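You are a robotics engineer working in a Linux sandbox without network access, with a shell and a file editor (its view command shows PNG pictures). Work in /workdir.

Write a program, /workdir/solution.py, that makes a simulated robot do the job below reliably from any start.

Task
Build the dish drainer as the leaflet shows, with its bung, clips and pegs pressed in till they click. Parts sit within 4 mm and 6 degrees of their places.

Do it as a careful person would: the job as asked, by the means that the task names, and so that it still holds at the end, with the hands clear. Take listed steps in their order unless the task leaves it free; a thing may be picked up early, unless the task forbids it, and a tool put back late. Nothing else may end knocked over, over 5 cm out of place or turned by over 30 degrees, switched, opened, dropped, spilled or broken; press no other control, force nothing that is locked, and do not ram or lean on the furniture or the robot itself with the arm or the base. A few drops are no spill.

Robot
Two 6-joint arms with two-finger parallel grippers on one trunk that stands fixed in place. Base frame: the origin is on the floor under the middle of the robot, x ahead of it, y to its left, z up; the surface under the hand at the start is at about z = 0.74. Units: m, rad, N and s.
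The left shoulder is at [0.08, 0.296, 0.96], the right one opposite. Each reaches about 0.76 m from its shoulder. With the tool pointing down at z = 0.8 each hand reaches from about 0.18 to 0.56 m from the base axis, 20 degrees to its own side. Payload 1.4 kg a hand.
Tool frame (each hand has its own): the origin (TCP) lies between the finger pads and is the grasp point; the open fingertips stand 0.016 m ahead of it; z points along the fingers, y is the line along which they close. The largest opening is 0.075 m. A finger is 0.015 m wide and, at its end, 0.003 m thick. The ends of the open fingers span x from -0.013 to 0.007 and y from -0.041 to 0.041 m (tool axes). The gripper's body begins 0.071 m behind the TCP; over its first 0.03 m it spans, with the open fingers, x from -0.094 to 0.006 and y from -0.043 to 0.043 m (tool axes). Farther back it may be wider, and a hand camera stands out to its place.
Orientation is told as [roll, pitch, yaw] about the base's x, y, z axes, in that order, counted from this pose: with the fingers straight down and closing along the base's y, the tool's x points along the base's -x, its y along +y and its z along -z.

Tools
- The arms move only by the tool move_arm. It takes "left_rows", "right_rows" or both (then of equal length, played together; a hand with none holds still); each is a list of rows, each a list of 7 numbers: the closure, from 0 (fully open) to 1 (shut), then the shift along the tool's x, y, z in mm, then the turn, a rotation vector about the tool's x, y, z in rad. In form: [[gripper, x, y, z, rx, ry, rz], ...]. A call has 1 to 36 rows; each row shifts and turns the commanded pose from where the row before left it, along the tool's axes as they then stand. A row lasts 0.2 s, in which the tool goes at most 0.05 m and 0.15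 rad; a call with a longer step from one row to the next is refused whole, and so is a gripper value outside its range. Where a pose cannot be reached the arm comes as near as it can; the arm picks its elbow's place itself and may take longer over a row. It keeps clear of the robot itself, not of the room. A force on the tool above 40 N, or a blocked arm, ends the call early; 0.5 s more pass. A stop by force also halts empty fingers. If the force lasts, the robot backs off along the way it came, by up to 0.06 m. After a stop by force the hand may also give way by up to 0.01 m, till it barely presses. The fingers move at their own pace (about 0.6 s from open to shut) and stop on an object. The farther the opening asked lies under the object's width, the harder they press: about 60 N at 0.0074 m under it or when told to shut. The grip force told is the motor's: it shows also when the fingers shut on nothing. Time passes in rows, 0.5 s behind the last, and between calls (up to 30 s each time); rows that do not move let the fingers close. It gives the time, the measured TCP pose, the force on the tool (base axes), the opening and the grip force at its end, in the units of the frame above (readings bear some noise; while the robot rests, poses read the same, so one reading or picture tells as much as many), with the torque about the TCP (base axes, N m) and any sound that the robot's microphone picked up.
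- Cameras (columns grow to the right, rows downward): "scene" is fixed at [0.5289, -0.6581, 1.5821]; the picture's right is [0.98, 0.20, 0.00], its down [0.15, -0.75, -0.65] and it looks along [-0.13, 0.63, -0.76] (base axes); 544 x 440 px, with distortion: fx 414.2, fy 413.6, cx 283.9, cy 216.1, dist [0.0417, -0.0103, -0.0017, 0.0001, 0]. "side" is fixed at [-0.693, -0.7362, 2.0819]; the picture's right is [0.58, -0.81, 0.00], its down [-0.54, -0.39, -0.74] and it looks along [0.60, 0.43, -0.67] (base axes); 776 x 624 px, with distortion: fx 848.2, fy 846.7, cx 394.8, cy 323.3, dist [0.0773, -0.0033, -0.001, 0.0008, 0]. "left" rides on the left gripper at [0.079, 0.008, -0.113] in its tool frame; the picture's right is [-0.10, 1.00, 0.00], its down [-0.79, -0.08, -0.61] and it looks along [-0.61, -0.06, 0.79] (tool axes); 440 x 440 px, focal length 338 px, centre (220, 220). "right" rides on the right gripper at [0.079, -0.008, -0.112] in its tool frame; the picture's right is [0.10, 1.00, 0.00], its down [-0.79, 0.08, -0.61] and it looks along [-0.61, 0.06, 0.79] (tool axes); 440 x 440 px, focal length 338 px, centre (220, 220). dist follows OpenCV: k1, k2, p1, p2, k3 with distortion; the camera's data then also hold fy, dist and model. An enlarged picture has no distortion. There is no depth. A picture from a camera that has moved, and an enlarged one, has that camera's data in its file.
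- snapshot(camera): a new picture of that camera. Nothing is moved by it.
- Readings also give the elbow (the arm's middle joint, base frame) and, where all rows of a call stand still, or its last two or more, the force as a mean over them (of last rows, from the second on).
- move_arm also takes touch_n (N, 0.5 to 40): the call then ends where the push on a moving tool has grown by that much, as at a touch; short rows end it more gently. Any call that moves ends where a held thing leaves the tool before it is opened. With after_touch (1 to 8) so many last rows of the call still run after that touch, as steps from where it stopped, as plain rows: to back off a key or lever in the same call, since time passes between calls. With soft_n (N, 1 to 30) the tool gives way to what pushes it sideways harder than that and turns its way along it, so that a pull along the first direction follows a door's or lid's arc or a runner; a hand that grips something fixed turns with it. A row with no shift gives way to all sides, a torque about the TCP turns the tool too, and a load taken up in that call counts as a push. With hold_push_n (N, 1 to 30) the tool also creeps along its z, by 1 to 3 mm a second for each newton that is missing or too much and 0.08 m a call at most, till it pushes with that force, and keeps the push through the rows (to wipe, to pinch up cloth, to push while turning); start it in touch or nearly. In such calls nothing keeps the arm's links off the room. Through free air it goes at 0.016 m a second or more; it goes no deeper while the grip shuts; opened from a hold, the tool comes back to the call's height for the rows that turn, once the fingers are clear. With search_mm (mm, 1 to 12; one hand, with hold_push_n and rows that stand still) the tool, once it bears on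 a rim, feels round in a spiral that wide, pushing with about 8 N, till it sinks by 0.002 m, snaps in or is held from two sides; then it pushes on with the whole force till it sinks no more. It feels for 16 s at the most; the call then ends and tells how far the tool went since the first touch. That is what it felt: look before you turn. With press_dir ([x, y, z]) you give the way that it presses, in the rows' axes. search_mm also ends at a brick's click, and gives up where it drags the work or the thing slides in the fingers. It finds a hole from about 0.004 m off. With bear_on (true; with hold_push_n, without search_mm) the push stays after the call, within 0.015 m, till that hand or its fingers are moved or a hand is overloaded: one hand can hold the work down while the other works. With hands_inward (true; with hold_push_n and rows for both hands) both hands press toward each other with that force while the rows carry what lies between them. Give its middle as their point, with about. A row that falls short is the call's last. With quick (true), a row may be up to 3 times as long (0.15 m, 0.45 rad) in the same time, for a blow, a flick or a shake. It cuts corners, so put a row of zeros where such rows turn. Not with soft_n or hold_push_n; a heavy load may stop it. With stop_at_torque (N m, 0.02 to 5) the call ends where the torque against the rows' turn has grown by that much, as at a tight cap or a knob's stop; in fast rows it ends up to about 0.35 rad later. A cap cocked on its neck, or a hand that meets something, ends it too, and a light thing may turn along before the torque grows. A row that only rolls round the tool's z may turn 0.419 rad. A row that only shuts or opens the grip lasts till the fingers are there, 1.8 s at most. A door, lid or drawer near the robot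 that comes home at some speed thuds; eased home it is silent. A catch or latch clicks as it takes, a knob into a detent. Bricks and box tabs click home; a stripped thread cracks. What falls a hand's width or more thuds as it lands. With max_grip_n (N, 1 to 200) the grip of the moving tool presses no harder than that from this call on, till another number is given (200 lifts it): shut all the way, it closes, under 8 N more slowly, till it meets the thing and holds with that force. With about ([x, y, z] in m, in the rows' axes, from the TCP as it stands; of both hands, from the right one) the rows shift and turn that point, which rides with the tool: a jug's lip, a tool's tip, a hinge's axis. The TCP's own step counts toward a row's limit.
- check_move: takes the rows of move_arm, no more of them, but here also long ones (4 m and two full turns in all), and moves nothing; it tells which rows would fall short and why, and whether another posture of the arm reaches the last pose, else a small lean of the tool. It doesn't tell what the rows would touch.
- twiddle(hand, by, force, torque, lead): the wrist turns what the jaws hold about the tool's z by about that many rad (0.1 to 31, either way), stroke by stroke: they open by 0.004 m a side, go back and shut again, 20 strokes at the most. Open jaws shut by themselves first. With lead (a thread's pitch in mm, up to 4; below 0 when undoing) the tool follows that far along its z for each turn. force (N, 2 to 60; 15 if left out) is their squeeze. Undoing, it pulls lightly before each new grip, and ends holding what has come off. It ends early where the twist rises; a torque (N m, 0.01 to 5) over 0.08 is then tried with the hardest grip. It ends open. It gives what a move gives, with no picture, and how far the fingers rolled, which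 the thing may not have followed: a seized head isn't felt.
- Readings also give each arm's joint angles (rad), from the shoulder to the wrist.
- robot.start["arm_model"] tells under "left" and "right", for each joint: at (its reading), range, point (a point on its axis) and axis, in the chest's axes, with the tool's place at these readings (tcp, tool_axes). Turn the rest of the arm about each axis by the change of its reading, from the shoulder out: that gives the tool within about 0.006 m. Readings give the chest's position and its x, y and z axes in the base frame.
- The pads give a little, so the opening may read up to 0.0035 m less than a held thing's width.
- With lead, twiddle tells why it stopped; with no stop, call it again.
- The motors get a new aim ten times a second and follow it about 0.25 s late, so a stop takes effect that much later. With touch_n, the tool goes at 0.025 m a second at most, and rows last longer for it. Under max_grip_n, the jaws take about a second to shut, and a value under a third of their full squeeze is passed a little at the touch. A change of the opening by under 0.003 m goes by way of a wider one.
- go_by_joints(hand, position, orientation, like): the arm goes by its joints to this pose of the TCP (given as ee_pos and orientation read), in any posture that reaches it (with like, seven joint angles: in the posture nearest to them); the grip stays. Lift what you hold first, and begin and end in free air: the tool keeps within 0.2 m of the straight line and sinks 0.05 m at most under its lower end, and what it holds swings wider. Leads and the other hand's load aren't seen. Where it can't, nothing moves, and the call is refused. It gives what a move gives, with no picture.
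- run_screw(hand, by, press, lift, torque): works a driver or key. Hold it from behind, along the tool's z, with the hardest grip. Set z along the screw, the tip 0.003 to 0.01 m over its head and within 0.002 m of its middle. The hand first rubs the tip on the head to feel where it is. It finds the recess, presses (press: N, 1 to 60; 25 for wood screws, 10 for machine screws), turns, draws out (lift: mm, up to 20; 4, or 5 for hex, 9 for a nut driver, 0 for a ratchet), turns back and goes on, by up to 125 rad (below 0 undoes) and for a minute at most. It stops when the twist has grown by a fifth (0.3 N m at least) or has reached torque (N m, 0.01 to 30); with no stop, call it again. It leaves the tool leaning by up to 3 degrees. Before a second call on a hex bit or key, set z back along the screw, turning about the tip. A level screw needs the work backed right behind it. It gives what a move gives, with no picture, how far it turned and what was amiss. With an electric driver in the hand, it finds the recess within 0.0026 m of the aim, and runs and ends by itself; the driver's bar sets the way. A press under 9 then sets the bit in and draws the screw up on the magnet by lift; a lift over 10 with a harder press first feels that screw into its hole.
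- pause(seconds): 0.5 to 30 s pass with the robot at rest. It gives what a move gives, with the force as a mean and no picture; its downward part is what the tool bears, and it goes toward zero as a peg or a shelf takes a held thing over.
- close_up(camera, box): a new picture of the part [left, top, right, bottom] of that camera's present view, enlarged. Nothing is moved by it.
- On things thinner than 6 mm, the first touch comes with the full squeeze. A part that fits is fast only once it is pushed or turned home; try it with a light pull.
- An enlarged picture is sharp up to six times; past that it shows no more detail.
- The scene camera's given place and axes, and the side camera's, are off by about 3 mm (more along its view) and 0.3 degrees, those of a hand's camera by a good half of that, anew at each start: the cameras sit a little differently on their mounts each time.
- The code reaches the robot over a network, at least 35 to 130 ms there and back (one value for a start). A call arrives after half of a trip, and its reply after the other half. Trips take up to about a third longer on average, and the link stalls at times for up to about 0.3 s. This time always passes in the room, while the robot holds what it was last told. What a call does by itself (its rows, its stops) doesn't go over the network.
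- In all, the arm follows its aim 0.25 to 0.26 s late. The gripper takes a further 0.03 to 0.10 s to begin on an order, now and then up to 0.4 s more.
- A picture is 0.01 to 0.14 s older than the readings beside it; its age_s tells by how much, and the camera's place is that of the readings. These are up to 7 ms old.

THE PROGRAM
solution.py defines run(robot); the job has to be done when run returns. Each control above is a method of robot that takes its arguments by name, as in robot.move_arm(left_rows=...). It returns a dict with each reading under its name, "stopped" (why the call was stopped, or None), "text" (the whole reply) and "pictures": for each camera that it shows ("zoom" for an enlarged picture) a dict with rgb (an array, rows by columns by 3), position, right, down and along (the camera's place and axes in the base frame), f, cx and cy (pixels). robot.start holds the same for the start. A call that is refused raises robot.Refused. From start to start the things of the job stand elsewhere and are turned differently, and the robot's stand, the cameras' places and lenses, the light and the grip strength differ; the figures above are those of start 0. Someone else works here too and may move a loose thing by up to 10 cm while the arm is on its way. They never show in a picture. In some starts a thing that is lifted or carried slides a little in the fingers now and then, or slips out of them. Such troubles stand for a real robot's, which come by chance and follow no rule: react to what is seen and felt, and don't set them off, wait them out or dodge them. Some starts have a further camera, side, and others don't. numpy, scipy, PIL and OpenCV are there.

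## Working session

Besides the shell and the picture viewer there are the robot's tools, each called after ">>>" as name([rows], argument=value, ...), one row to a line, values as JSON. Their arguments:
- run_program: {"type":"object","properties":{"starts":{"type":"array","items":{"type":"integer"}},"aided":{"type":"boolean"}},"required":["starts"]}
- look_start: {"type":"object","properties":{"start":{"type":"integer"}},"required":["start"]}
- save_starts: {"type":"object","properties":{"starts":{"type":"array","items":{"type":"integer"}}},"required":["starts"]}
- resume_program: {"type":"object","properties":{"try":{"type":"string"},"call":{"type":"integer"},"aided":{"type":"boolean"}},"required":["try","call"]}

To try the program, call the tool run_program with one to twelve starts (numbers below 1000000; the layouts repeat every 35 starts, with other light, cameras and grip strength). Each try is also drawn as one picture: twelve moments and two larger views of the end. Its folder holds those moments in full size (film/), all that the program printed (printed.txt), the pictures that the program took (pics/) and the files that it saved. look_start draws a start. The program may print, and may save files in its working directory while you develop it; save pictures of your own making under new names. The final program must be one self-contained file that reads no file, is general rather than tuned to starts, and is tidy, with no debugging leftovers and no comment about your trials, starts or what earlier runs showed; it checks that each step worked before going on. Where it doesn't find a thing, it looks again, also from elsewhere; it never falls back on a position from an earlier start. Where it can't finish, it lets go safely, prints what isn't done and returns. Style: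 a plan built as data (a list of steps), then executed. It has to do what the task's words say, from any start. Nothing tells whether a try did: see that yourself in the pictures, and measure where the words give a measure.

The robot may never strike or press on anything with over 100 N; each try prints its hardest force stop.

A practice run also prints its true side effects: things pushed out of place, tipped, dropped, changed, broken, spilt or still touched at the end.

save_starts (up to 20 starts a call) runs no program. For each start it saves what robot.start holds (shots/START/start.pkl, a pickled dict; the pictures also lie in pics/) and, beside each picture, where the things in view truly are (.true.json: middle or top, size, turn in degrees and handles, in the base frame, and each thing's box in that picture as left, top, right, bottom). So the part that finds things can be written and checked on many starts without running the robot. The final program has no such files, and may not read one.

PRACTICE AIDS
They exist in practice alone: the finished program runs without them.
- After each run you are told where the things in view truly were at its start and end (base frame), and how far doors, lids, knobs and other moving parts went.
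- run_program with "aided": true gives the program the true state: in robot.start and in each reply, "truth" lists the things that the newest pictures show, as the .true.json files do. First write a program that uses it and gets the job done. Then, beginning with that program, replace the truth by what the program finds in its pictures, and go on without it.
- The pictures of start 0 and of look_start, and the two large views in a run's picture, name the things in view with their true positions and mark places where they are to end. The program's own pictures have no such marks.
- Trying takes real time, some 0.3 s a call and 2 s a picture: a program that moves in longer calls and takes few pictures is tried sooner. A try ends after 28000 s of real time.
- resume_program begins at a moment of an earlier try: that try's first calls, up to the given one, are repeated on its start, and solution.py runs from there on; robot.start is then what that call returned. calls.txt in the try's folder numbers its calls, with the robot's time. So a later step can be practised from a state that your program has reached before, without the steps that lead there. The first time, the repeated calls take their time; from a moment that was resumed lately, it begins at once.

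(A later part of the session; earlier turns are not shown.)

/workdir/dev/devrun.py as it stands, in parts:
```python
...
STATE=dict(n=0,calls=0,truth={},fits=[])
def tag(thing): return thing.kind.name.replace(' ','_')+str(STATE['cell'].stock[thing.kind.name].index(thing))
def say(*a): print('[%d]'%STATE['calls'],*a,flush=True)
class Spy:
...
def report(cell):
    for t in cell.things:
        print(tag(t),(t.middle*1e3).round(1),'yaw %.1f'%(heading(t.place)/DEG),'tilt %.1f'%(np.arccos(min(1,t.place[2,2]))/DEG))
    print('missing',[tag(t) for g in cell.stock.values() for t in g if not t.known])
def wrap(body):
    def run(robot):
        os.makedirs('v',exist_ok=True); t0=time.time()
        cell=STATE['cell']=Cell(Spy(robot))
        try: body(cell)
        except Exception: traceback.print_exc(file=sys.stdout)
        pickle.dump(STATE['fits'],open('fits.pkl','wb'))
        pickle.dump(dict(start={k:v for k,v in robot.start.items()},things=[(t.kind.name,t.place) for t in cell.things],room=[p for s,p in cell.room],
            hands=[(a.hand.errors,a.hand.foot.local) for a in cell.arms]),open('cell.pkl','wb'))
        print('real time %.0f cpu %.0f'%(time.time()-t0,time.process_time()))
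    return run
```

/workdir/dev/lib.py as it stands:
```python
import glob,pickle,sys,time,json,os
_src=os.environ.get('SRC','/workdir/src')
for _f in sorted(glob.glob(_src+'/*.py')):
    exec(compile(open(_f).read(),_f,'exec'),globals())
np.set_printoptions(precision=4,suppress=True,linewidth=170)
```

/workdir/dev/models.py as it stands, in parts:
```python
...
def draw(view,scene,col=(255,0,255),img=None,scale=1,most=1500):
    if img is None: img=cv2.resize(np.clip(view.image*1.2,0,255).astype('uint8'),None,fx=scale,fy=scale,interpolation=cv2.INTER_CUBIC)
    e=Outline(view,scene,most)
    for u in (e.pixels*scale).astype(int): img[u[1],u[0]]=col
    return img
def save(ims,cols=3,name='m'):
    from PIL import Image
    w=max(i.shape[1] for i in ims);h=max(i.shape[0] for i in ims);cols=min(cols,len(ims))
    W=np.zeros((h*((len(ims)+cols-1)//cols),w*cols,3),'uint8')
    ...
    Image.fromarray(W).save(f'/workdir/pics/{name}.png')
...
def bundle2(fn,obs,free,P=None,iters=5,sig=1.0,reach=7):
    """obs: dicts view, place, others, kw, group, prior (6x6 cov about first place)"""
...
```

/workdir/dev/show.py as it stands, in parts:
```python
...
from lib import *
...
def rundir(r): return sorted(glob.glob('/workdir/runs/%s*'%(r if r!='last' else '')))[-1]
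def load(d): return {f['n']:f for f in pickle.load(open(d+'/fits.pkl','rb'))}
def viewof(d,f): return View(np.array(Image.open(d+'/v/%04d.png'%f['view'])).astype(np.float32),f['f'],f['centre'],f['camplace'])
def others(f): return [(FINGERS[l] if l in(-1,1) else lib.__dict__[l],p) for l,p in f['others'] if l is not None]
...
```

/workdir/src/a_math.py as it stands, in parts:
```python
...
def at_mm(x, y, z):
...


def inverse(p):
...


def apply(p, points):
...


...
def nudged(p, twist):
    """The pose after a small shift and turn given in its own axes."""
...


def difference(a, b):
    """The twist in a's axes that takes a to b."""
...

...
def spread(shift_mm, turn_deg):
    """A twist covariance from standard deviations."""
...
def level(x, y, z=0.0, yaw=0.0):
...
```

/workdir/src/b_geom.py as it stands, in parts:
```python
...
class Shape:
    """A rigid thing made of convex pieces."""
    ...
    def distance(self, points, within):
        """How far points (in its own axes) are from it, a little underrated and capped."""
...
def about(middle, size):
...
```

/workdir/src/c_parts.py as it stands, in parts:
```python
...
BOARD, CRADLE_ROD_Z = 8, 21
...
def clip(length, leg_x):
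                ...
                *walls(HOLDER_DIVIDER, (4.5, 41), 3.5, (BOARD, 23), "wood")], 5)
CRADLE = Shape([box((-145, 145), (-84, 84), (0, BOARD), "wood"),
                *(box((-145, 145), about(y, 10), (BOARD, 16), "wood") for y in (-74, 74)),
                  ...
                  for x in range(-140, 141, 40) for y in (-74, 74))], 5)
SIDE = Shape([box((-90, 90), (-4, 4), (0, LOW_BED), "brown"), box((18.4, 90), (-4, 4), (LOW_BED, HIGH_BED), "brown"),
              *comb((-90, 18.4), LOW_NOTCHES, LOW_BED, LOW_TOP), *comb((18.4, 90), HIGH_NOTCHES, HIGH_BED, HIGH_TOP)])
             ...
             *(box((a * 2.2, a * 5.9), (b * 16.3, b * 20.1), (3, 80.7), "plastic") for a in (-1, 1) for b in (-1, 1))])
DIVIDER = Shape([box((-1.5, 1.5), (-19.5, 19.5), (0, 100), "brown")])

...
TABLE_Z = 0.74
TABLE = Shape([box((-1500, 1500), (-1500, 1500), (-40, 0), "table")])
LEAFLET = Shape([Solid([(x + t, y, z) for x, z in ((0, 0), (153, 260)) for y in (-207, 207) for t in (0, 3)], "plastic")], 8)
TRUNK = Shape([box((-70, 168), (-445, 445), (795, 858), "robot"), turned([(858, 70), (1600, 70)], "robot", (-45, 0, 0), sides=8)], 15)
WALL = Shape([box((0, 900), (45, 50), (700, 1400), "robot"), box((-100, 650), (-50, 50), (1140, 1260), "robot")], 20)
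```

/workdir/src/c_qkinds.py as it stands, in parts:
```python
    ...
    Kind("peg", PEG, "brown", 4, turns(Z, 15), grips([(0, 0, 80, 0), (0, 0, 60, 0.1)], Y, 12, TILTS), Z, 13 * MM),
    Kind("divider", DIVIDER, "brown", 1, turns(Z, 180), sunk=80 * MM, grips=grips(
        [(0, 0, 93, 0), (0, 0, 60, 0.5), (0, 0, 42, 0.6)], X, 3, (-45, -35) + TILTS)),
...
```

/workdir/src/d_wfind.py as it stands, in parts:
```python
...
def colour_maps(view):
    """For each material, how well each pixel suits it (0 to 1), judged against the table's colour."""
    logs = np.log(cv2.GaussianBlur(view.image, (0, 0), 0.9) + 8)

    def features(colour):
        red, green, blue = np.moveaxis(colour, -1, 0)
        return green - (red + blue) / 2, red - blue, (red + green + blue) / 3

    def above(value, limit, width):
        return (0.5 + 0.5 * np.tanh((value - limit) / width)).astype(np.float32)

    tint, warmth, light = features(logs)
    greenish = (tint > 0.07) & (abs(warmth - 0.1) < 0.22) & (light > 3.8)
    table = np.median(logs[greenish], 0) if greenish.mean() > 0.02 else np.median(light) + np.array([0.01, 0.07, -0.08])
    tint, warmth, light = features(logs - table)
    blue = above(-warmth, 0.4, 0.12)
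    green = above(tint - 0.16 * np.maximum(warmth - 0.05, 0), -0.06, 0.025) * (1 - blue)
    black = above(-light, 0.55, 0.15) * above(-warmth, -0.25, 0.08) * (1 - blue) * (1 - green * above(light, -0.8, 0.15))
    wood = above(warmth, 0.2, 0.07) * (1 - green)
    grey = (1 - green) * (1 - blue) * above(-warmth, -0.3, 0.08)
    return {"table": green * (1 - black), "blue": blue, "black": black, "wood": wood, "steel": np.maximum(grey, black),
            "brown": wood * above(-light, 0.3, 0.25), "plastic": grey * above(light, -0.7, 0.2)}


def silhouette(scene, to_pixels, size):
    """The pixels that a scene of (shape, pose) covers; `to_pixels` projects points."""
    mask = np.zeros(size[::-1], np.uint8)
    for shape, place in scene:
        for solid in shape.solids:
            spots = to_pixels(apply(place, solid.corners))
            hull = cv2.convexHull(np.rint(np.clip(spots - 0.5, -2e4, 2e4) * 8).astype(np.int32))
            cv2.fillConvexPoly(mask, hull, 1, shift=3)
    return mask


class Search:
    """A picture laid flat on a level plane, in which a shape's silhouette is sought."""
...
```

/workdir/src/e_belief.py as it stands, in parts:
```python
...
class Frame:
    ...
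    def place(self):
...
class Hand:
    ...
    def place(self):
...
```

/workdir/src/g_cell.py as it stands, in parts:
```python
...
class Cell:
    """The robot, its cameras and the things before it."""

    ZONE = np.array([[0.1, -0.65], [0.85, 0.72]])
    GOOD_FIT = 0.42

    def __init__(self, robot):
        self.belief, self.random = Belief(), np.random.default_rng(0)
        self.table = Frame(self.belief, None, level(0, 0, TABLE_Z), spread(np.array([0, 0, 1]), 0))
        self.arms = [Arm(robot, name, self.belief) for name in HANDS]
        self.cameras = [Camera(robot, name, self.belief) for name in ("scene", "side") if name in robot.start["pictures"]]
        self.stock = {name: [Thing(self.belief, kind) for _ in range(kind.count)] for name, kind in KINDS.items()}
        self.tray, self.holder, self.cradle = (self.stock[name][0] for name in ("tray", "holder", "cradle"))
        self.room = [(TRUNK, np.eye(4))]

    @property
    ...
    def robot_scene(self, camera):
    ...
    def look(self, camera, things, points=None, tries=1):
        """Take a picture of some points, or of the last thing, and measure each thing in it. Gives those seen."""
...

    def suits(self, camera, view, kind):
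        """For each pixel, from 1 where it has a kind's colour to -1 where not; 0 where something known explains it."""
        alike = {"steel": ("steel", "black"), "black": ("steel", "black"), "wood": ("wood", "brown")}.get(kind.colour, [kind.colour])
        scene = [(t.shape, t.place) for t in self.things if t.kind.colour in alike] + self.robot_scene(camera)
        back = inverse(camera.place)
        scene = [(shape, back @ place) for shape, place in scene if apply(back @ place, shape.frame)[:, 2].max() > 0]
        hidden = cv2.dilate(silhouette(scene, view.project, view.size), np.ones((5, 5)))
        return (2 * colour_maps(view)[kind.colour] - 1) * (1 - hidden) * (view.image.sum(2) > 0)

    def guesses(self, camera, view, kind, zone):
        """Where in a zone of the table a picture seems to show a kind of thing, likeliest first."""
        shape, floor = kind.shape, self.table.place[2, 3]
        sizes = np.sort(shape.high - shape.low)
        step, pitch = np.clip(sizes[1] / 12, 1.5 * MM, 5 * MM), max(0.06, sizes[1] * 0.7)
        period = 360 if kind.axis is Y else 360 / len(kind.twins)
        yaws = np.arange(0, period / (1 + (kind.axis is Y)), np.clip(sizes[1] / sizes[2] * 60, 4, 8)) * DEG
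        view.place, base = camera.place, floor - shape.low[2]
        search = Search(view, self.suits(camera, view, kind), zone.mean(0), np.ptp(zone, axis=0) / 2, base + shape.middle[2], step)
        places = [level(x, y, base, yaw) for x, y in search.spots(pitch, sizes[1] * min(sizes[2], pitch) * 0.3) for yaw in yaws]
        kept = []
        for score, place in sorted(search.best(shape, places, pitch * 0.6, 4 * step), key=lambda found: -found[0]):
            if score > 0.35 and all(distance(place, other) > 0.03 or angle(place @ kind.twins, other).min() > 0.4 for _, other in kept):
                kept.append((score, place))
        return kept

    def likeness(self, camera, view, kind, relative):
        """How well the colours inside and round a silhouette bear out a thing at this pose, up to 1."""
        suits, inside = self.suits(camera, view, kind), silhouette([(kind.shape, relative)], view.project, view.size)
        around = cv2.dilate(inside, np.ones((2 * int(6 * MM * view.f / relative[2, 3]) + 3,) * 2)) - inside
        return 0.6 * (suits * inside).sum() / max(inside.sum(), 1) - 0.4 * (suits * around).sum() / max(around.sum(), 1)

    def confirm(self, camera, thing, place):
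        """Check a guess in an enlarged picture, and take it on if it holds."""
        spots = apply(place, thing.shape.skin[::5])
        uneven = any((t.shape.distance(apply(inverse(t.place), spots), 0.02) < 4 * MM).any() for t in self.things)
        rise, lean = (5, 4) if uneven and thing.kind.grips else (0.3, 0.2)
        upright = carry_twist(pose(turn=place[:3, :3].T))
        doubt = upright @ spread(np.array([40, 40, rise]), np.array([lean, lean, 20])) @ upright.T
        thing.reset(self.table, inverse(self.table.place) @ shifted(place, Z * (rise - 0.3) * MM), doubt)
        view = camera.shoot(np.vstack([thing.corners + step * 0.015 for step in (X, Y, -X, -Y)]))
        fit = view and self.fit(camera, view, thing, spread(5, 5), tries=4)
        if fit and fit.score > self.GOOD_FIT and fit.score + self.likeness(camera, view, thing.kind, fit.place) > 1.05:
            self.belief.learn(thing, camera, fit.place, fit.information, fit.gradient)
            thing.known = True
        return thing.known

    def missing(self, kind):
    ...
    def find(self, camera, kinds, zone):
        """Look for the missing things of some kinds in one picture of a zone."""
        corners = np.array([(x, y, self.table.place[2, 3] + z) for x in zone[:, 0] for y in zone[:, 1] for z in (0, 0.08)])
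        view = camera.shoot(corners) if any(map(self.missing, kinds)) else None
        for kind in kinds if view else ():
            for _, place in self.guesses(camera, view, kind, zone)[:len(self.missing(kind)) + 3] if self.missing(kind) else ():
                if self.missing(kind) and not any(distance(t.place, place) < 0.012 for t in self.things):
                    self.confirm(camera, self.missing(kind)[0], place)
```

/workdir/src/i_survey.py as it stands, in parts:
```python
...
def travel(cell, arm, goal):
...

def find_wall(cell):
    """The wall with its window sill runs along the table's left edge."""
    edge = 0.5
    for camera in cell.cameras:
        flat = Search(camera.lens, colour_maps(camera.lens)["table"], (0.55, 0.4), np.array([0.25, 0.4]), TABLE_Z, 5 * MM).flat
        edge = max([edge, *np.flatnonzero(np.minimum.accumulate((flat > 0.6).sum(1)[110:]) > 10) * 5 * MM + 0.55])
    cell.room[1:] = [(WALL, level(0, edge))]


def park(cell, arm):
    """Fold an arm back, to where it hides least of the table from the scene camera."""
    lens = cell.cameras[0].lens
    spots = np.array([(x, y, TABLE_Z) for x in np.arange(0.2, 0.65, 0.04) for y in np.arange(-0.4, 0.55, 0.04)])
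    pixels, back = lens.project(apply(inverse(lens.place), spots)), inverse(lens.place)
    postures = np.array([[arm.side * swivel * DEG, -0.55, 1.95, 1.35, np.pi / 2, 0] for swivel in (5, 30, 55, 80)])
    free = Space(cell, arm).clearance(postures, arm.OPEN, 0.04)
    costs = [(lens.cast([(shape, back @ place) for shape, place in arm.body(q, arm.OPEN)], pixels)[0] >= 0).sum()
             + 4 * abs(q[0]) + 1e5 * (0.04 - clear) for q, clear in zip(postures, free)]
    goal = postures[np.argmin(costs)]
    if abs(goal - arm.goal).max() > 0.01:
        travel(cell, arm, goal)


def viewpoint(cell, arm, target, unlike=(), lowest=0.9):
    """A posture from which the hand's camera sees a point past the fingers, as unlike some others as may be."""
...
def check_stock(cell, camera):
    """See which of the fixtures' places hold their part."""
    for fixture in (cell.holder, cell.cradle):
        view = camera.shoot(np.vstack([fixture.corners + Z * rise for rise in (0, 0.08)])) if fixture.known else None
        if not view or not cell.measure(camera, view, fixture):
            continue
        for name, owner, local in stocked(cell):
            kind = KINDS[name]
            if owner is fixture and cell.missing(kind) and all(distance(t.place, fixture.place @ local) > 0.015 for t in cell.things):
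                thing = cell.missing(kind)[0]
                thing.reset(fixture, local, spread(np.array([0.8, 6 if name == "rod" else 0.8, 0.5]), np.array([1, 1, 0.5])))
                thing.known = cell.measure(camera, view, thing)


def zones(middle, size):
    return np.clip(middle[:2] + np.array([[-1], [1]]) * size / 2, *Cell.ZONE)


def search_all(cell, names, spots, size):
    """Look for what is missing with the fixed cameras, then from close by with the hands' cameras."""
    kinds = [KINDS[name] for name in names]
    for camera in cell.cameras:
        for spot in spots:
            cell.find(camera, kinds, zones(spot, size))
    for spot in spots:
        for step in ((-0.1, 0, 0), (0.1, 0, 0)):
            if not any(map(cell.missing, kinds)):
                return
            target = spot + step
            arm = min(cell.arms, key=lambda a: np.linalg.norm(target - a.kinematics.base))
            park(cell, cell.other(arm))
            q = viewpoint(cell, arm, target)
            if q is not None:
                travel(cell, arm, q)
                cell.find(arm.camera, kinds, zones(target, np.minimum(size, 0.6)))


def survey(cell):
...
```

```bash
cd /workdir && cat $(ls -d runs/* | tail -1)/printed.txt | cut -c1-200
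```

```text
[4]   fit 1 scene tray0 0.87 500 sur 1.6 [ 3.6 -4.   3.2] [-0.1 -0.1 -0.2]
[4]      likeness 0.87
[5]   fit 2 scene leaflet0 0.78 500 sur 5.1 [ -9.7 -12.7   0.2] [ 0.5 -0.9 -1.1]
[5]      likeness 0.63
[6]   fit 3 scene holder0 0.28 500 sur 2.2 [-0.4 -1.6 -1.2] [-0.2  0.4 -0.4]
[7]   fit 4 scene holder0 0.53 500 sur 0.9 [ 2.9 -0.9 -0.6] [-0.   0.1 -4.3]
[7]      likeness 0.83
[8]   fit 5 scene cradle0 0.44 500 sur 2.8 [ 1.6 -7.3 -1.7] [-0.5  0.   0.2]
[8]      likeness 0.67
[9]   fit 6 scene tray0 0.87 500 sur 0.7 [ 0.1 -0.4  0.5] [-0.  0. -0.]
[10]   fit 7 scene holder0 0.50 500 sur 0.6 [-0.3 -0.2 -0.3] [ 0. -0.  0.]
[10]   fit 8 scene side0 0.78 500 sur 2.6 [ 2.1  0.4 -0. ] [-0.1  0.2 -0.2]
[10]   fit 9 scene peg0 0.68 180 sur 2.2 [ 0.1 -0.7  0.1] [-2.   0.4 -0. ]
[10]   fit 10 scene peg1 0.72 176 sur 1.9 [ 0.1 -0.7  0.1] [-1.8  0.1 -0. ]
[10]   fit 11 scene peg2 0.72 177 sur 1.8 [-0.  -0.6  0.1] [-1.6 -0.2  0. ]
[10]   fit 12 scene peg3 0.73 172 sur 1.9 [-0.2 -0.7  0.1] [-1.6 -0.4 -0. ]
[10]   fit 13 scene divider0 0.82 178 sur 2.4 [ 1.2  0.8 -0.4] [-0.1  0.5  0.8]
[11]   fit 14 scene cradle0 0.43 500 sur 0.7 [ 0.1  0.1 -0.1] [-0.1  0.   0. ]
[11]   fit 15 scene rod0 0.56 398 sur 1.0 [-0.2  5.1  0.1] [0.2 0.  0.2]
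[11]   fit 16 scene rod1 0.55 398 sur 1.0 [-0.2  5.1  0.1] [0.2 0.  0.2]
[11]   fit 17 scene rod2 0.55 389 sur 1.0 [-0.3  5.1  0. ] [0.2 0.  0.2]
[11]   fit 18 scene rod3 0.53 386 sur 2.2 [-1.6  5.   0. ] [ 0.2 -0.   0.2]
[11]   fit 19 scene rod4 0.51 394 sur 1.0 [-0.4  5.  -0. ] [0.1 0.  0.2]
[11]   fit 20 scene rod5 0.04 381 sur 1.4 [-0.1  7.7  0.1] [-0.5 -0.  -0.1]
[11]   fit 21 scene rod5 0.49 386 sur 1.1 [-0.5  4.9 -0.1] [ 0.1 -0.   0.2]
[12]   fit 22 side tray0 0.78 337 sur 0.9 [6.5 1.  2.2] [ 0.1 -0.1 -0. ]
[13]   fit 23 side holder0 0.46 500 sur 1.2 [ 0.6  0.8 -1.2] [ 0.1 -0.1  0. ]
[14]   fit 24 side cradle0 0.12 309 sur 0.4 [-0.1 -0.1 -0.1] [-0.  0. -0.]
[16]   fit 25 left tray0 0.75 500 sur 1.9 [  4.9 -18.   20.7] [-3.  -2.4  0.8]
[20]   fit 26 left tray0 0.80 500 sur 1.5 [-1.6 -3.1 -4.2] [-0.5  0.2 -0.2]
[22]   fit 27 left tray0 0.76 500 sur 1.0 [ 0.3 -1.9  1.8] [-0.2 -0.2 -0. ]
[24]   fit 28 left cradle0 0.37 485 sur 4.5 [ 0.2  9.  -1. ] [0.6 0.5 0.8]
[26]   fit 29 left cradle0 0.39 500 sur 3.9 [-4.1  6.1  1.1] [1.1 0.4 0.6]
[28]   fit 30 left cradle0 0.31 352 sur 1.3 [2.9 7.9 1.4] [0.2 0.1 0.3]
[30]   fit 31 left tray0 0.68 500 sur 1.4 [-0.6  0.5  0.3] [ 0.3  0.1 -0.1]
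[34]   fit 32 left tray0 0.80 500 sur 0.4 [-0.1  0.3 -0.4] [-0.   0.   0.1]
[37]   fit 33 right tray0 0.82 500 sur 0.9 [ 2.6 -2.5 -5.1] [-0.2  1.  -1.1]
[41]   fit 34 right tray0 0.79 500 sur 0.8 [-0.1 -0.5  1. ] [-0.  -0.1  0.2]
[43]   fit 35 right tray0 0.81 500 sur 1.3 [ 0.9 -1.6 -1.7] [-0.   0.3 -0.2]
[45]   fit 36 right holder0 0.56 500 sur 2.5 [ 3.5  1.4 -4. ] [0.3 0.9 0.2]
[49]   fit 37 right tray0 0.79 500 sur 1.5 [0.4 0.9 1.2] [ 0.  -0.4  0. ]
[52]   fit 38 scene pot0 0.87 450 sur 2.6 [-6.1 -4.4  1.8] [  0.2   0.1 -10.2]
[52]      likeness 0.54
[53]   fit 39 scene bung0 0.76 317 sur 0.2 [0.2 0.1 0.1] [-0.  -0.  -0.2]
[53]      likeness 0.96
[54]   fit 40 scene handle_clip0 0.66 500 sur 2.1 [-0.2 -0.2 -0.2] [ 0.2  0.1 -9.2]
[54]      likeness 0.77
[55]   fit 41 scene handle_clip1 0.70 500 sur 1.4 [-0.1 -0.4 -0.1] [ 0.1  0.1 -6. ]
[55]      likeness 0.72
[56]   fit 42 scene long_clip0 0.57 500 sur 1.4 [ 2.6  5.1 -0.1] [ 0.   0.2 -2. ]
[56]      likeness 0.22
[57]   fit 43 scene long_clip0 0.31 500 sur 3.0 [-6.4 -0.7 -1.3] [-0.2 -0.1 -6.2]
[58]   fit 44 scene rod6 0.48 500 sur 4.7 [10.6 -2.6  6.7] [2.1 2.1 0. ]
[58]      likeness -0.34
[59]   fit 45 scene rod6 0.46 500 sur 2.3 [11.1  0.3  0.5] [ 1.5  0.  -0. ]
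[59]      likeness -0.34
[60]   fit 46 scene rod6 0.41 500 sur 2.2 [ 2.4  3.3 -1.8] [ 0.7  1.3 -0.1]
[61]   fit 47 scene rod6 0.47 500 sur 2.1 [-10.2  -2.3   0.2] [ 0.2  0.  -0.2]
[61]      likeness -0.50
[63]   fit 48 scene long_clip0 0.29 500 sur 1.2 [-3.2 -1.9  0.1] [-0.1 -0.2  1.7]
[64]   fit 49 scene long_clip0 0.28 500 sur 2.5 [-8.1 -1.2  0.7] [ 0.2 -0.2  1.7]
[65]   fit 50 scene rod6 0.49 500 sur 2.4 [9.6 5.1 2. ] [-2.3 -0.  -0.2]
[65]      likeness -0.33
[66]   fit 51 scene rod6 0.44 500 sur 3.2 [-4.6  4.3 -1.5] [-0.9  0.5  0.1]
[66]      likeness 0.38
[67]   fit 52 scene rod6 0.63 323 sur 3.0 [6.5 0.9 1.2] [ 6.1 -0.1 -9.2]
[67]      likeness 0.43
[74]   fit 53 left long_clip0 0.53 500 sur 3.3 [-2.6 -1.8 -2.7] [ 0.  -0.1 -1.8]
[74]      likeness 0.86
[75]   fit 54 left long_clip1 0.69 500 sur 1.2 [-2.4 -0.4 -0.7] [-0.1  0.1  3.5]
[75]      likeness 0.91
tray0 [455.   33.8 752.4] yaw -0.1 tilt 0.2
leaflet0 [722.1  46.6 870.6] yaw -9.0 tilt 0.6
holder0 [ 473.7 -325.   751.2] yaw -4.3 tilt 0.1
cradle0 [395.4 401.2 751.4] yaw 8.4 tilt 0.4
side0 [ 529.3 -258.5  807.8] yaw -4.4 tilt 0.1
peg0 [ 600.  -398.2  797.8] yaw -4.3 tilt 1.9
peg1 [ 544.8 -394.1  797.8] yaw -4.3 tilt 1.8
peg2 [ 489.6 -390.1  797.7] yaw -4.2 tilt 1.7
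peg3 [ 434.4 -385.9  797.6] yaw -4.3 tilt 1.8
divider0 [ 360.  -370.8  797.5] yaw -3.5 tilt 0.4
pot0 [ 337.3 -243.5  789.1] yaw 61.8 tilt 0.2
bung0 [ 294.7 -132.8  752. ] yaw -0.4 tilt 0.0
handle_clip0 [305.9  14.4 764.7] yaw 86.7 tilt 0.1
handle_clip1 [323.1 100.7 764.7] yaw 90.0 tilt 0.1
long_clip0 [241.5  -3.1 748.9] yaw 78.2 tilt 0.0
long_clip1 [245.1 163.4 748.9] yaw 123.5 tilt 0.1
rod0 [275.8 388.8 761. ] yaw 8.6 tilt 0.2
rod1 [315.3 394.6 761. ] yaw 8.6 tilt 0.2
rod2 [354.9 400.4 761. ] yaw 8.6 tilt 0.2
rod3 [393.2 406.  760.9] yaw 8.6 tilt 0.2
rod4 [433.9 412.  760.9] yaw 8.6 tilt 0.3
rod5 [512.9 423.5 760.8] yaw 8.5 tilt 0.2
rod6 [638.3 -39.6 752.2] yaw -9.1 tilt 6.0
missing ['side1']
[array([0.1812, 0.3038, 0.2624, 0.2396, 0.2638, 0.1951]), array([0.1891, 0.2735, 0.282 , 0.2506, 0.1819, 0.1874])] [array([-0.034 , -0.021 , -0.0385, -0.0471, -0.0884, -0.0237]), array([-0.0046,  0.04
real time 156 cpu 23
```

```bash
cd /workdir/dev && python show.py last 3 1 42 43r 15 29 30 36
```

```text
(no output)
```

View /workdir/pics/m.png

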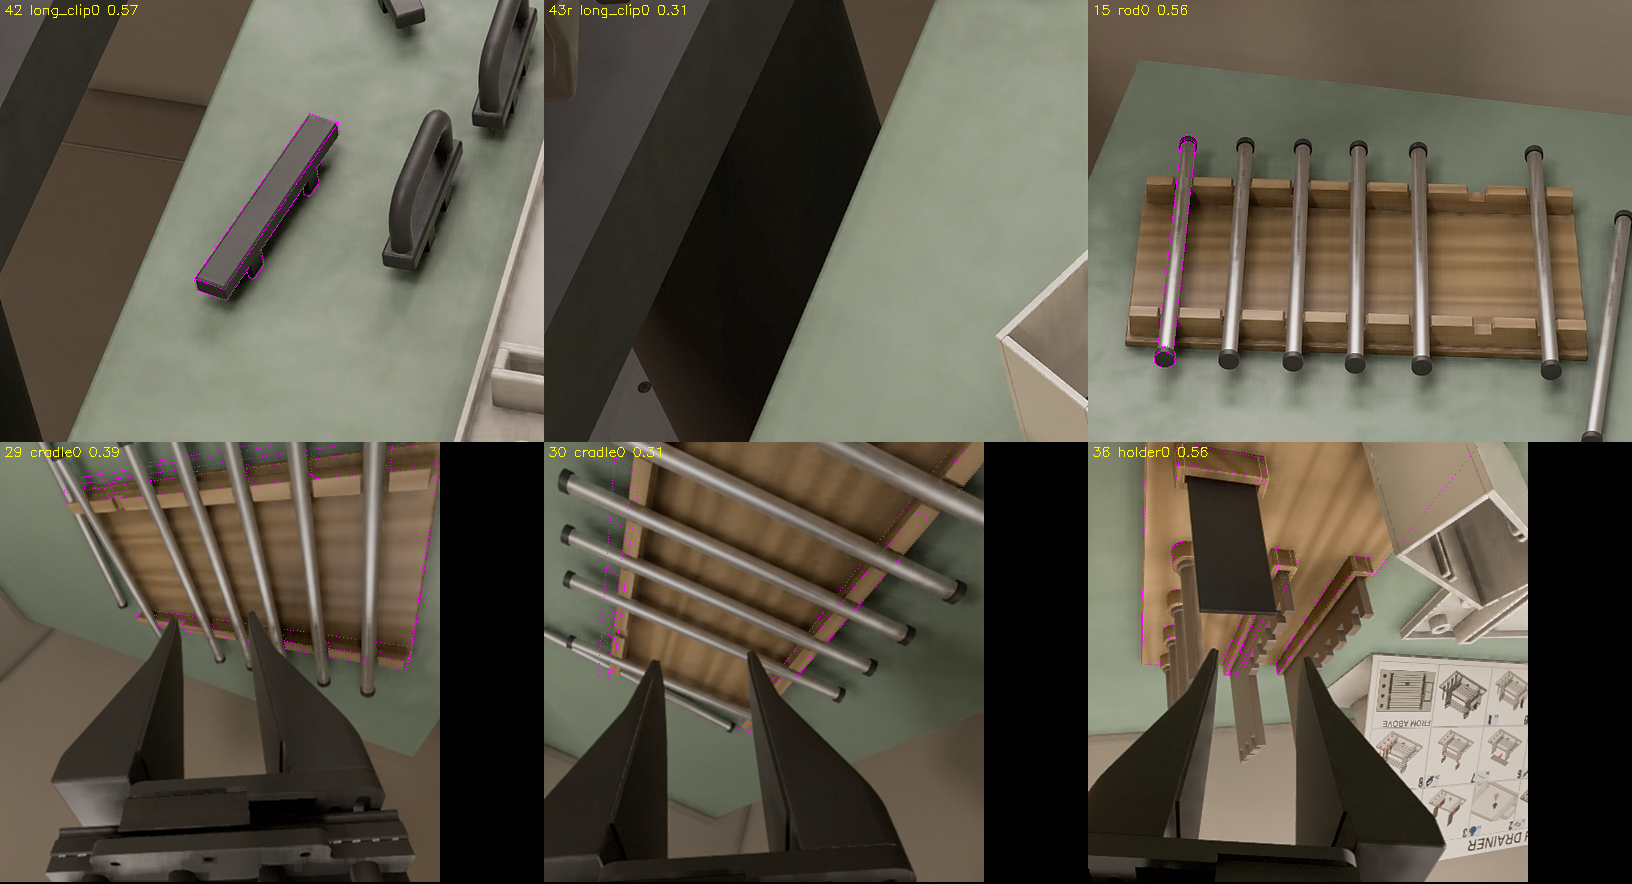

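```bash
cd /workdir/dev && cat > t_b1.py <<'EOF'
from show import *
from models import *
d=rundir('009'); F=load(d); C=pickle.load(open(d+'/cell.pkl','rb'))
rods=[p for k,p in C['things'] if k=='rod'][:6]
def cr(L=290,W=160,t=8,ry=68,rw=12,rl=280,rb=16,rt=22,w=11):
    s=[box(about(0,L),about(0,W),(0,t),'wood')]
    e=[-rl/2]+[k*40+q*w/2 for k in range(-3,4) for q in(-1,1)]+[rl/2]
    for y in(-ry,ry):
        s+=[box(about(0,rl),about(y,rw),(t,rb),'wood')]+[box((a,b),about(y,rw),(rb,rt),'wood') for a,b in zip(e[::2],e[1::2])]
    return Shape(s)
cw=[p for k,p in C['things'] if k=='cradle'][0]@at_mm(0,5,0)
for ry,W in ((68,150),(65,145),(70,155)):
    obs=[dict(view=viewof(d,F[n]),place=inverse(F[n]['camplace'])@cw,others=others(F[n]),prior=spread(2,.3)) for n in (14,28,29,30)]
    P=bundle2(cr,obs,['L','W','t','ry','rw','rl','rb','rt','w'],dict(ry=ry,W=W),iters=6,sig=4,reach=9)
save([draw(o['view'],[(o['shape'],o['place'])]+o['others']) for o in obs[:3]],3)
EOF
python t_b1.py
```

```text
scores [0.6  0.38 0.4  0.73]
L=293.62(0.39), W=164.48(0.58), t=4.55(0.23), ry=72.55(0.18), rw=10.29(0.13), rl=288.84(0.46), rb=15.38(0.39), rt=20.83(0.27), w=14.31(0.26)
scores [0.6  0.62 0.61 0.48]
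L=294.77(0.37), W=161.21(0.41), t=0.30(0.19), ry=70.53(0.17), rw=10.05(0.12), rl=289.61(0.42), rb=10.49(0.35), rt=16.69(0.23), w=14.00(0.25)
scores [0.61 0.47 0.48 0.38]
L=293.97(0.36), W=158.56(1.53), t=7.76(0.61), ry=73.32(0.18), rw=9.89(0.13), rl=289.07(0.44), rb=17.92(0.64), rt=23.70(0.59), w=14.33(0.19)
```

View /workdir/pics/m.png

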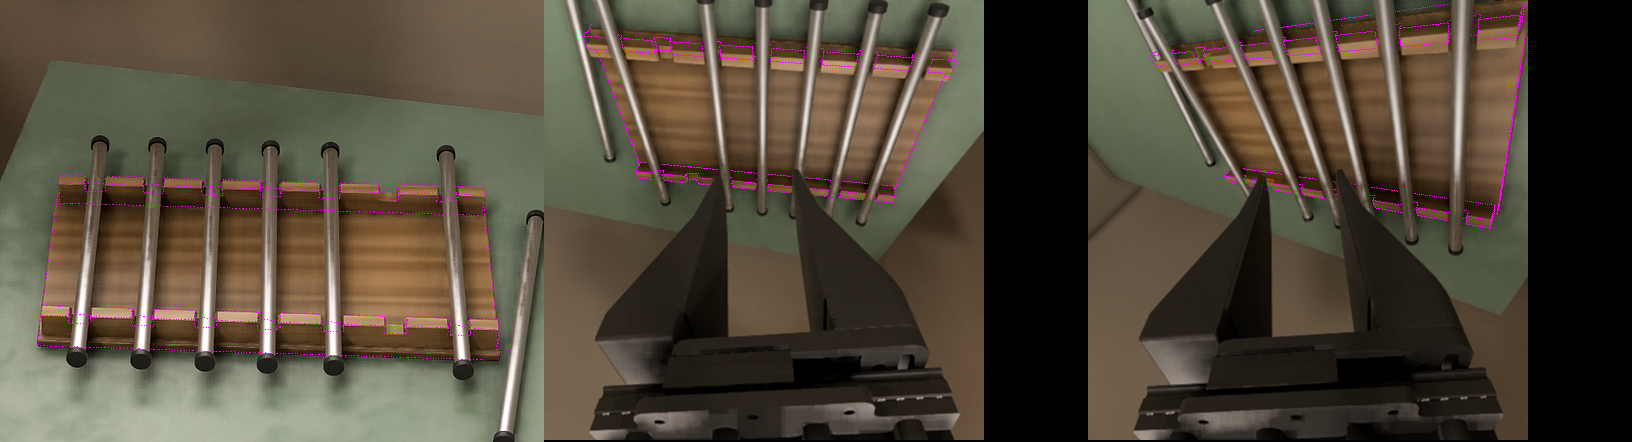

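```bash
cd /workdir/dev && cat >> t_b1.py <<'EOF'
print('----')
P=dict(L=295,W=160,t=8,ry=70,rw=10,rl=290,rb=16,rt=22,w=14)
sh=cr(**P); obs=[]
for n in (14,28,29,30):
    v=viewof(d,F[n]); p0=inverse(F[n]['camplace'])@cw; cov=spread(4,.4)
    f=max((Fit(v,[(sh,nudged(p0,np.random.multivariate_normal(np.zeros(6),cov)*(k>0)))]+others(F[n]),cov) for k in range(6)),key=lambda f:f.score)
    print(f.score,difference(p0,f.place)*1e3)
    obs.append(dict(view=v,place=f.place,others=others(F[n]),prior=spread(2,.3)))
P=bundle2(cr,obs,['L','W','ry','rw','rl','rb','rt','w'],P,iters=6,sig=2,reach=6)
save([draw(o['view'],[(o['shape'],o['place'])]+o['others']) for o in obs[1:]],3)
EOF
python t_b1.py | sed -n '/----/,$p'
```

```text
----
0.4577367424810466 [ 0.5831  1.4469 -1.1807  0.3079 -4.1252 -8.1596]
0.5295777390225119 [-1.4606  8.1361 -1.5435 13.4573  2.0398  7.1148]
0.5419338116439889 [-2.0222  7.5895  0.409  13.0726  5.0463  7.0174]
0.6853865164356301 [-2.3136  7.9379 -1.0942 13.3986  8.2995  6.7076]
scores [0.6  0.63 0.63 0.7 ]
L=294.44(0.35), W=160.48(0.35), ry=70.06(0.15), rw=9.95(0.10), rl=289.68(0.39), rb=17.96(0.28), rt=24.22(0.14), w=14.06(0.24)
```

```bash
cd /workdir && cat > dev/ed.py <<'EOF'
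def rep(f,*pairs):
    f='/workdir/'+f; s=open(f).read()
    for a,b in zip(pairs[::2],pairs[1::2]):
        assert s.count(a)==1,(f,s.count(a),a)
        s=s.replace(a,b)
    open(f,'w').write(s)
def between(f,a,b,new):
    f='/workdir/'+f; s=open(f).read(); i=s.index(a); j=s.index(b,i+1) if b else len(s)
    open(f,'w').write(s[:i]+new+s[j:])
EOF
cd dev && python - <<'EOF'
from ed import *
between('src/c_parts.py','CRADLE = Shape','SIDE = Shape','''CRADLE = Shape([box((-147.3, 147.3), (-80, 80), (0, BOARD), "wood"),
                *(box((-145, 145), about(y, 10), (BOARD, 16.5), "wood") for y in (-70, 70)),
                *(box(np.clip(about(x, 26), -145, 145), about(y, 10), (16.5, 23.5), "wood")
                  for x in range(-140, 141, 40) for y in (-70, 70))], 5)
''')
rep('src/c_parts.py','(0, 100), "brown")])','(0, 100), "black")])',
 'for t in (0, 3)], "plastic")], 8)','for t in (0, 3)], "plastic"),\n                 box((3, 190), (-205, 205), (0, 1), "plastic")], 8)')
rep('src/c_qkinds.py','DIVIDER, "brown"','DIVIDER, "black"')
rep('src/d_wfind.py','''    black = above(-light, 0.55, 0.15) * above(-warmth, -0.25, 0.08) * (1 - blue) * (1 - green * above(light, -0.8, 0.15))
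''','''    green *= above(light, -1.0, 0.15)
    black = above(-light, 0.15, 0.15) * above(-warmth, -0.25, 0.08) * (1 - blue) * (1 - green)
''','"table": green * (1 - black)','"table": green','"steel": np.maximum(grey, black)','"steel": grey',
'''        for solid in shape.solids:
            spots''','''        for solid in (solid for solid in shape.solids if material in (None, solid.material)):
            spots''','def silhouette(scene, to_pixels, size):','def silhouette(scene, to_pixels, size, material=None):')
between('src/g_cell.py','    def suits(self','    def guesses','''    def suits(self, camera, view, colour):
        """For each pixel, from 1 where it has a colour to -1 where not; 0 where something known explains it."""
        alike = {"steel": ("steel", "black", "plastic"), "black": ("steel", "black"), "wood": ("wood", "brown")}.get(colour, [colour])
        scene = [(t.shape, t.place) for t in self.things if t.kind.colour in alike] + self.robot_scene(camera)
        back = inverse(camera.place)
        scene = [(shape, back @ place) for shape, place in scene if apply(back @ place, shape.frame)[:, 2].max() > 0]
        hidden = cv2.dilate(silhouette(scene, view.project, view.size), np.ones((5, 5)))
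        return (2 * colour_maps(view)[colour] - 1) * (1 - hidden) * (view.image.sum(2) > 0)

''')
between('src/g_cell.py','    def likeness','    def confirm','''    def likeness(self, camera, view, kind, relative):
        """How well the colours inside and round a silhouette bear out a thing at this pose, up to 1."""
        scene = [(kind.shape, relative)]

        def mean(colour, mask):
            return (self.suits(camera, view, colour) * mask).sum() / max(mask.sum(), 1)

        inside = silhouette(scene, view.project, view.size)
        around = cv2.dilate(inside, np.ones((2 * int(6 * MM * view.f / relative[2, 3]) + 3,) * 2)) - inside
        colours = {solid.material for solid in kind.shape.solids} - {"hole"}
        within = min(mean(colour, silhouette(scene, view.project, view.size, colour)) for colour in colours)
        return 0.6 * within - 0.4 * mean(kind.colour, around)

''')
rep('src/g_cell.py','self.suits(camera, view, kind), zone','self.suits(camera, view, kind.colour), zone',
'''    ZONE = np.array([[0.1, -0.65], [0.85, 0.72]])
''','','''        self.room = [(TRUNK, np.eye(4))]
''','''        self.extent = self.table_extent()
        self.room = [(TRUNK, np.eye(4)), (WALL, level(0, self.extent[1, 1]))]

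    def table_extent(self):
        """The table's corners, near right and far left. A wall with a window sill runs along its left edge."""
        middle, half, step = np.array([0.55, 0.05]), np.array([0.5, 0.8]), 5 * MM
        green = sum(Search(c.lens, colour_maps(c.lens)["table"], middle, half, TABLE_Z, step).flat > 0.6 for c in self.cameras) > 0
        ends = [np.flatnonzero(green.sum(axis) > 20) for axis in (0, 1)]
        if min(map(len, ends)) < 80:
            return np.array([middle - 0.8 * half, middle + 0.7 * half])
        return middle - half + np.array([cells[[0, -1]] for cells in ends]).T * step
''',
'''            if score > 0.35 and all(''','''            on_table = ((place[:2, 3] > self.extent[0] - 0.01) & (place[:2, 3] < self.extent[1] + 0.01)).all()
            if score > 0.3 and on_table and all(''')
between('src/i_survey.py','def find_wall','def park','')
between('src/i_survey.py','def zones','def search_all','''def zones(cell, middle, size):
    return np.clip(middle[:2] + np.array([[-1], [1]]) * size / 2, cell.extent[0] - 0.04, cell.extent[1] + 0.04)


''')
rep('src/i_survey.py','    find_wall(cell)\n','','zones(spot, size)','zones(cell, spot, size)','zones(target, np','zones(cell, target, np',
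'''            if owner is fixture and cell.missing(kind) and all(distance(t.place, fixture.place @ local) > 0.015 for t in cell.things):''',
'''            taken = any(t.known and distance(t.place, fixture.place @ local) < 0.025 for t in cell.stock[name])
            if owner is fixture and cell.missing(kind) and not taken:''')
rep('src/g_cell.py','''if self.missing(kind) and not any(distance(t.place, place) < 0.012 for t in self.things):''','''if self.missing(kind) and not any(t.known and distance(t.place, place) < 0.012 for t in self.stock[kind.name]):''')
rep('dev/devrun.py',"def say(*a): print('[%d]'%STATE['calls'],*a,flush=True)","def say(*a): print('[%d]'%STATE['calls'],*a,file=STATE['log'],flush=True)",
"        print(tag(t),(t.middle","        say(tag(t),(t.middle","    print('missing'","    say('missing'","os.makedirs('v',exist_ok=True);","os.makedirs('v',exist_ok=True); STATE['log']=open('log.txt','w');",
"except Exception: traceback.print_exc(file=sys.stdout)","except Exception: traceback.print_exc(file=STATE['log']); print(traceback.format_exc()[-300:])",
"        print('real time","        say('real time")
EOF
cat > ../solution.py <<'EOF'
import sys; sys.path.insert(0,'/workdir/dev')
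from devrun import *
@wrap
def run(cell):
    try:
        survey(cell)
        arm=cell.arms[1]; used=[]
        for k in range(3):
            q=viewpoint(cell,arm,cell.stock['peg'][1].middle,used,.88); used.append(q); travel(cell,arm,q)
            cell.look(arm.camera,[cell.holder]+cell.stock['peg']+cell.stock['side']+cell.stock['divider'],cell.holder.corners+Z*.04)
    finally: report(cell); say(cell.extent.ravel())
EOF
```

```text
(no output)
```

>>> run_program(starts=[1,4,6,10])

```text
start 1: the program ran to its end; ended at 104 s after 94 calls; force stops 0; side effects: none; picture: runs/010_start1/film.png
truly, at the start (base frame, m): rack side middle [0.428, -0.201, 0.808], turned -85.0 degrees; rack side middle [0.433, -0.266, 0.808], turned -85.0 degrees; rack rod middle [0.246, 0.445, 0.761], turned -88.0 degrees; rack rod middle [0.186, 0.411, 0.746], turned -90.0 degrees; rack rod middle [0.326, 0.448, 0.761], turned -88.0 degrees; rack rod middle [0.365, 0.449, 0.761], turned -88.0 degrees; rack rod middle [0.406, 0.451, 0.761], turned -88.0 degrees; rack rod middle [0.446, 0.452, 0.761], turned -88.0 degrees; rack rod middle [0.575, 0.446, 0.75], turned 153.0 degrees; cutlery pot middle [0.256, -0.25, 0.79], turned 167.0 degrees; pot divider middle [0.279, -0.339, 0.798], turned -85.0 degrees; drain bung middle [0.27, -0.044, 0.752], turned 44.0 degrees; long clip middle [0.202, 0.216, 0.749], turned 156.0 degrees; handle clip middle [0.276, 0.19, 0.765], turned -10.0 degrees; long clip middle [0.245, 0.067, 0.749], turned 11.0 degrees; handle clip middle [0.183, 0.066, 0.765], turned 33.0 degrees
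truly, at the end (base frame, m): rack side middle [0.428, -0.201, 0.808], turned -85.0 degrees; rack side middle [0.433, -0.266, 0.808], turned -85.0 degrees; rack rod middle [0.246, 0.445, 0.761], turned -88.0 degrees; rack rod middle [0.186, 0.411, 0.746], turned -90.0 degrees; rack rod middle [0.326, 0.448, 0.761], turned -88.0 degrees; rack rod middle [0.365, 0.449, 0.761], turned -88.0 degrees; rack rod middle [0.406, 0.451, 0.761], turned -88.0 degrees; rack rod middle [0.446, 0.452, 0.761], turned -88.0 degrees; rack rod middle [0.575, 0.446, 0.75], turned 153.0 degrees; cutlery pot middle [0.256, -0.25, 0.79], turned 167.0 degrees; pot divider middle [0.279, -0.339, 0.798], turned -85.0 degrees; drain bung middle [0.27, -0.044, 0.752], turned 44.0 degrees; long clip middle [0.202, 0.216, 0.749], turned 156.0 degrees; handle clip middle [0.276, 0.19, 0.765], turned -10.0 degrees; long clip middle [0.245, 0.067, 0.749], turned 11.0 degrees; handle clip middle [0.183, 0.066, 0.765], turned 33.0 degrees
^^^^^^^^^^^^^^^^^^^^^
  File "/workdir/src/i_survey.py", line 100, in search_all
    travel(cell, arm, q)
    ~~~~~~^^^^^^^^^^^^^^
  File "/workdir/src/i_survey.py", line 7, in travel
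    raise Trouble("the %s arm was stopped on its way" % arm.name)
lib.Trouble: the right arm was stopped on its way

start 4: the program ran to its end; ended at 147 s after 109 calls; force stops 0; side effects: none; picture: runs/010_start4/film.png
truly, at the start (base frame, m): rack side middle [0.39, -0.115, 0.808], turned -90.0 degrees; rack side middle [0.39, -0.18, 0.808], turned -90.0 degrees; rack rod middle [0.199, 0.486, 0.761], turned -86.0 degrees; rack rod middle [0.239, 0.489, 0.761], turned -86.0 degrees; rack rod middle [0.279, 0.492, 0.761], turned -86.0 degrees; rack rod middle [0.318, 0.495, 0.761], turned -86.0 degrees; rack rod middle [0.359, 0.498, 0.761], turned -86.0 degrees; rack rod middle [0.399, 0.501, 0.761], turned -86.0 degrees; rack rod middle [0.515, 0.546, 0.75], turned 56.0 degrees; cutlery pot middle [0.605, -0.199, 0.782], turned 13.0 degrees; pot divider middle [0.23, -0.24, 0.798], turned -90.0 degrees; drain bung middle [0.26, 0.172, 0.752], turned 45.0 degrees; long clip middle [0.246, 0.269, 0.749], turned 174.0 degrees; handle clip middle [0.19, 0.191, 0.765], turned 18.0 degrees; long clip middle [0.231, 0.054, 0.749], turned 18.0 degrees; handle clip middle [0.2, -0.056, 0.765], turned -97.0 degrees
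truly, at the end (base frame, m): rack side middle [0.39, -0.115, 0.808], turned -90.0 degrees; rack side middle [0.39, -0.18, 0.808], turned -90.0 degrees; rack rod middle [0.199, 0.486, 0.761], turned -86.0 degrees; rack rod middle [0.239, 0.489, 0.761], turned -86.0 degrees; rack rod middle [0.279, 0.492, 0.761], turned -86.0 degrees; rack rod middle [0.318, 0.495, 0.761], turned -86.0 degrees; rack rod middle [0.359, 0.498, 0.761], turned -86.0 degrees; rack rod middle [0.399, 0.501, 0.761], turned -86.0 degrees; rack rod middle [0.515, 0.546, 0.75], turned 56.0 degrees; cutlery pot middle [0.605, -0.199, 0.782], turned 13.0 degrees; pot divider middle [0.23, -0.24, 0.798], turned -90.0 degrees; drain bung middle [0.26, 0.172, 0.752], turned 45.0 degrees; long clip middle [0.246, 0.269, 0.749], turned 174.0 degrees; handle clip middle [0.19, 0.191, 0.765], turned 18.0 degrees; long clip middle [0.231, 0.054, 0.749], turned 18.0 degrees; handle clip middle [0.2, -0.056, 0.765], turned -97.0 degrees

start 6: the program ran to its end; ended at 156 s after 138 calls; force stops 0; side effects: none; picture: runs/010_start6/film.png
truly, at the start (base frame, m): rack side middle [0.39, -0.215, 0.808], turned -90.0 degrees; rack side middle [0.39, -0.28, 0.808], turned -90.0 degrees; rack rod middle [0.238, 0.386, 0.761], turned -97.0 degrees; rack rod middle [0.187, 0.447, 0.746], turned -89.0 degrees; rack rod middle [0.317, 0.376, 0.761], turned -97.0 degrees; rack rod middle [0.367, 0.448, 0.761], turned -101.0 degrees; rack rod middle [0.396, 0.365, 0.761], turned -97.0 degrees; rack rod middle [0.436, 0.36, 0.761], turned -97.0 degrees; rack rod middle [0.557, 0.397, 0.75], turned 53.0 degrees; cutlery pot middle [0.351, -0.47, 0.782], turned 117.0 degrees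; pot divider middle [0.23, -0.34, 0.798], turned -90.0 degrees; drain bung middle [0.258, -0.151, 0.752], turned -161.0 degrees; long clip middle [0.243, 0.185, 0.749], turned -16.0 degrees; handle clip middle [0.241, -0.038, 0.765], turned -3.0 degrees; long clip middle [0.191, -0.099, 0.749], turned -21.0 degrees; handle clip middle [0.254, 0.068, 0.765], turned 153.0 degrees
truly, at the end (base frame, m): rack side middle [0.39, -0.215, 0.808], turned -90.0 degrees; rack side middle [0.39, -0.28, 0.808], turned -90.0 degrees; rack rod middle [0.238, 0.386, 0.761], turned -97.0 degrees; rack rod middle [0.187, 0.447, 0.746], turned -89.0 degrees; rack rod middle [0.317, 0.376, 0.761], turned -97.0 degrees; rack rod middle [0.367, 0.448, 0.761], turned -101.0 degrees; rack rod middle [0.396, 0.365, 0.761], turned -97.0 degrees; rack rod middle [0.436, 0.36, 0.761], turned -97.0 degrees; rack rod middle [0.557, 0.397, 0.75], turned 53.0 degrees; cutlery pot middle [0.351, -0.47, 0.782], turned 117.0 degrees; pot divider middle [0.23, -0.34, 0.798], turned -90.0 degrees; drain bung middle [0.258, -0.151, 0.752], turned -161.0 degrees; long clip middle [0.243, 0.185, 0.749], turned -16.0 degrees; handle clip middle [0.241, -0.038, 0.765], turned -3.0 degrees; long clip middle [0.191, -0.099, 0.749], turned -21.0 degrees; handle clip middle [0.254, 0.068, 0.765], turned 153.0 degrees

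start 10: the program ran to its end; ended at 94 s after 75 calls; force stops 0; side effects: none; picture: runs/010_start10/film.png
truly, at the start (base frame, m): rack side middle [0.549, -0.333, 0.808], turned -106.0 degrees; rack side middle [0.531, -0.395, 0.808], turned -106.0 degrees; rack rod middle [0.282, 0.306, 0.746], turned 105.0 degrees; rack rod middle [0.417, 0.314, 0.761], turned -91.0 degrees; rack rod middle [0.457, 0.313, 0.761], turned -91.0 degrees; rack rod middle [0.495, 0.312, 0.761], turned -91.0 degrees; rack rod middle [0.537, 0.311, 0.761], turned -91.0 degrees; rack rod middle [0.577, 0.31, 0.761], turned -91.0 degrees; rack rod middle [0.617, 0.31, 0.761], turned -91.0 degrees; cutlery pot middle [0.374, -0.335, 0.79], turned 76.0 degrees; pot divider middle [0.361, -0.41, 0.798], turned -106.0 degrees; drain bung middle [0.288, -0.124, 0.752], turned -124.0 degrees; long clip middle [0.307, 0.098, 0.749], turned -122.0 degrees; handle clip middle [0.281, -0.005, 0.765], turned 112.0 degrees; long clip middle [0.345, -0.146, 0.749], turned 171.0 degrees; handle clip middle [0.358, -0.024, 0.765], turned 33.0 degrees
truly, at the end (base frame, m): rack side middle [0.549, -0.333, 0.808], turned -106.0 degrees; rack side middle [0.531, -0.395, 0.808], turned -106.0 degrees; rack rod middle [0.282, 0.306, 0.746], turned 105.0 degrees; rack rod middle [0.417, 0.314, 0.761], turned -91.0 degrees; rack rod middle [0.457, 0.313, 0.761], turned -91.0 degrees; rack rod middle [0.495, 0.312, 0.761], turned -91.0 degrees; rack rod middle [0.537, 0.311, 0.761], turned -91.0 degrees; rack rod middle [0.577, 0.31, 0.761], turned -91.0 degrees; rack rod middle [0.617, 0.31, 0.761], turned -91.0 degrees; cutlery pot middle [0.374, -0.335, 0.79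], turned 76.0 degrees; pot divider middle [0.361, -0.41, 0.798], turned -106.0 degrees; drain bung middle [0.288, -0.124, 0.752], turned -124.0 degrees; long clip middle [0.307, 0.098, 0.749], turned -122.0 degrees; handle clip middle [0.281, -0.005, 0.765], turned 112.0 degrees; long clip middle [0.345, -0.146, 0.749], turned 171.0 degrees; handle clip middle [0.358, -0.024, 0.765], turned 33.0 degrees
```

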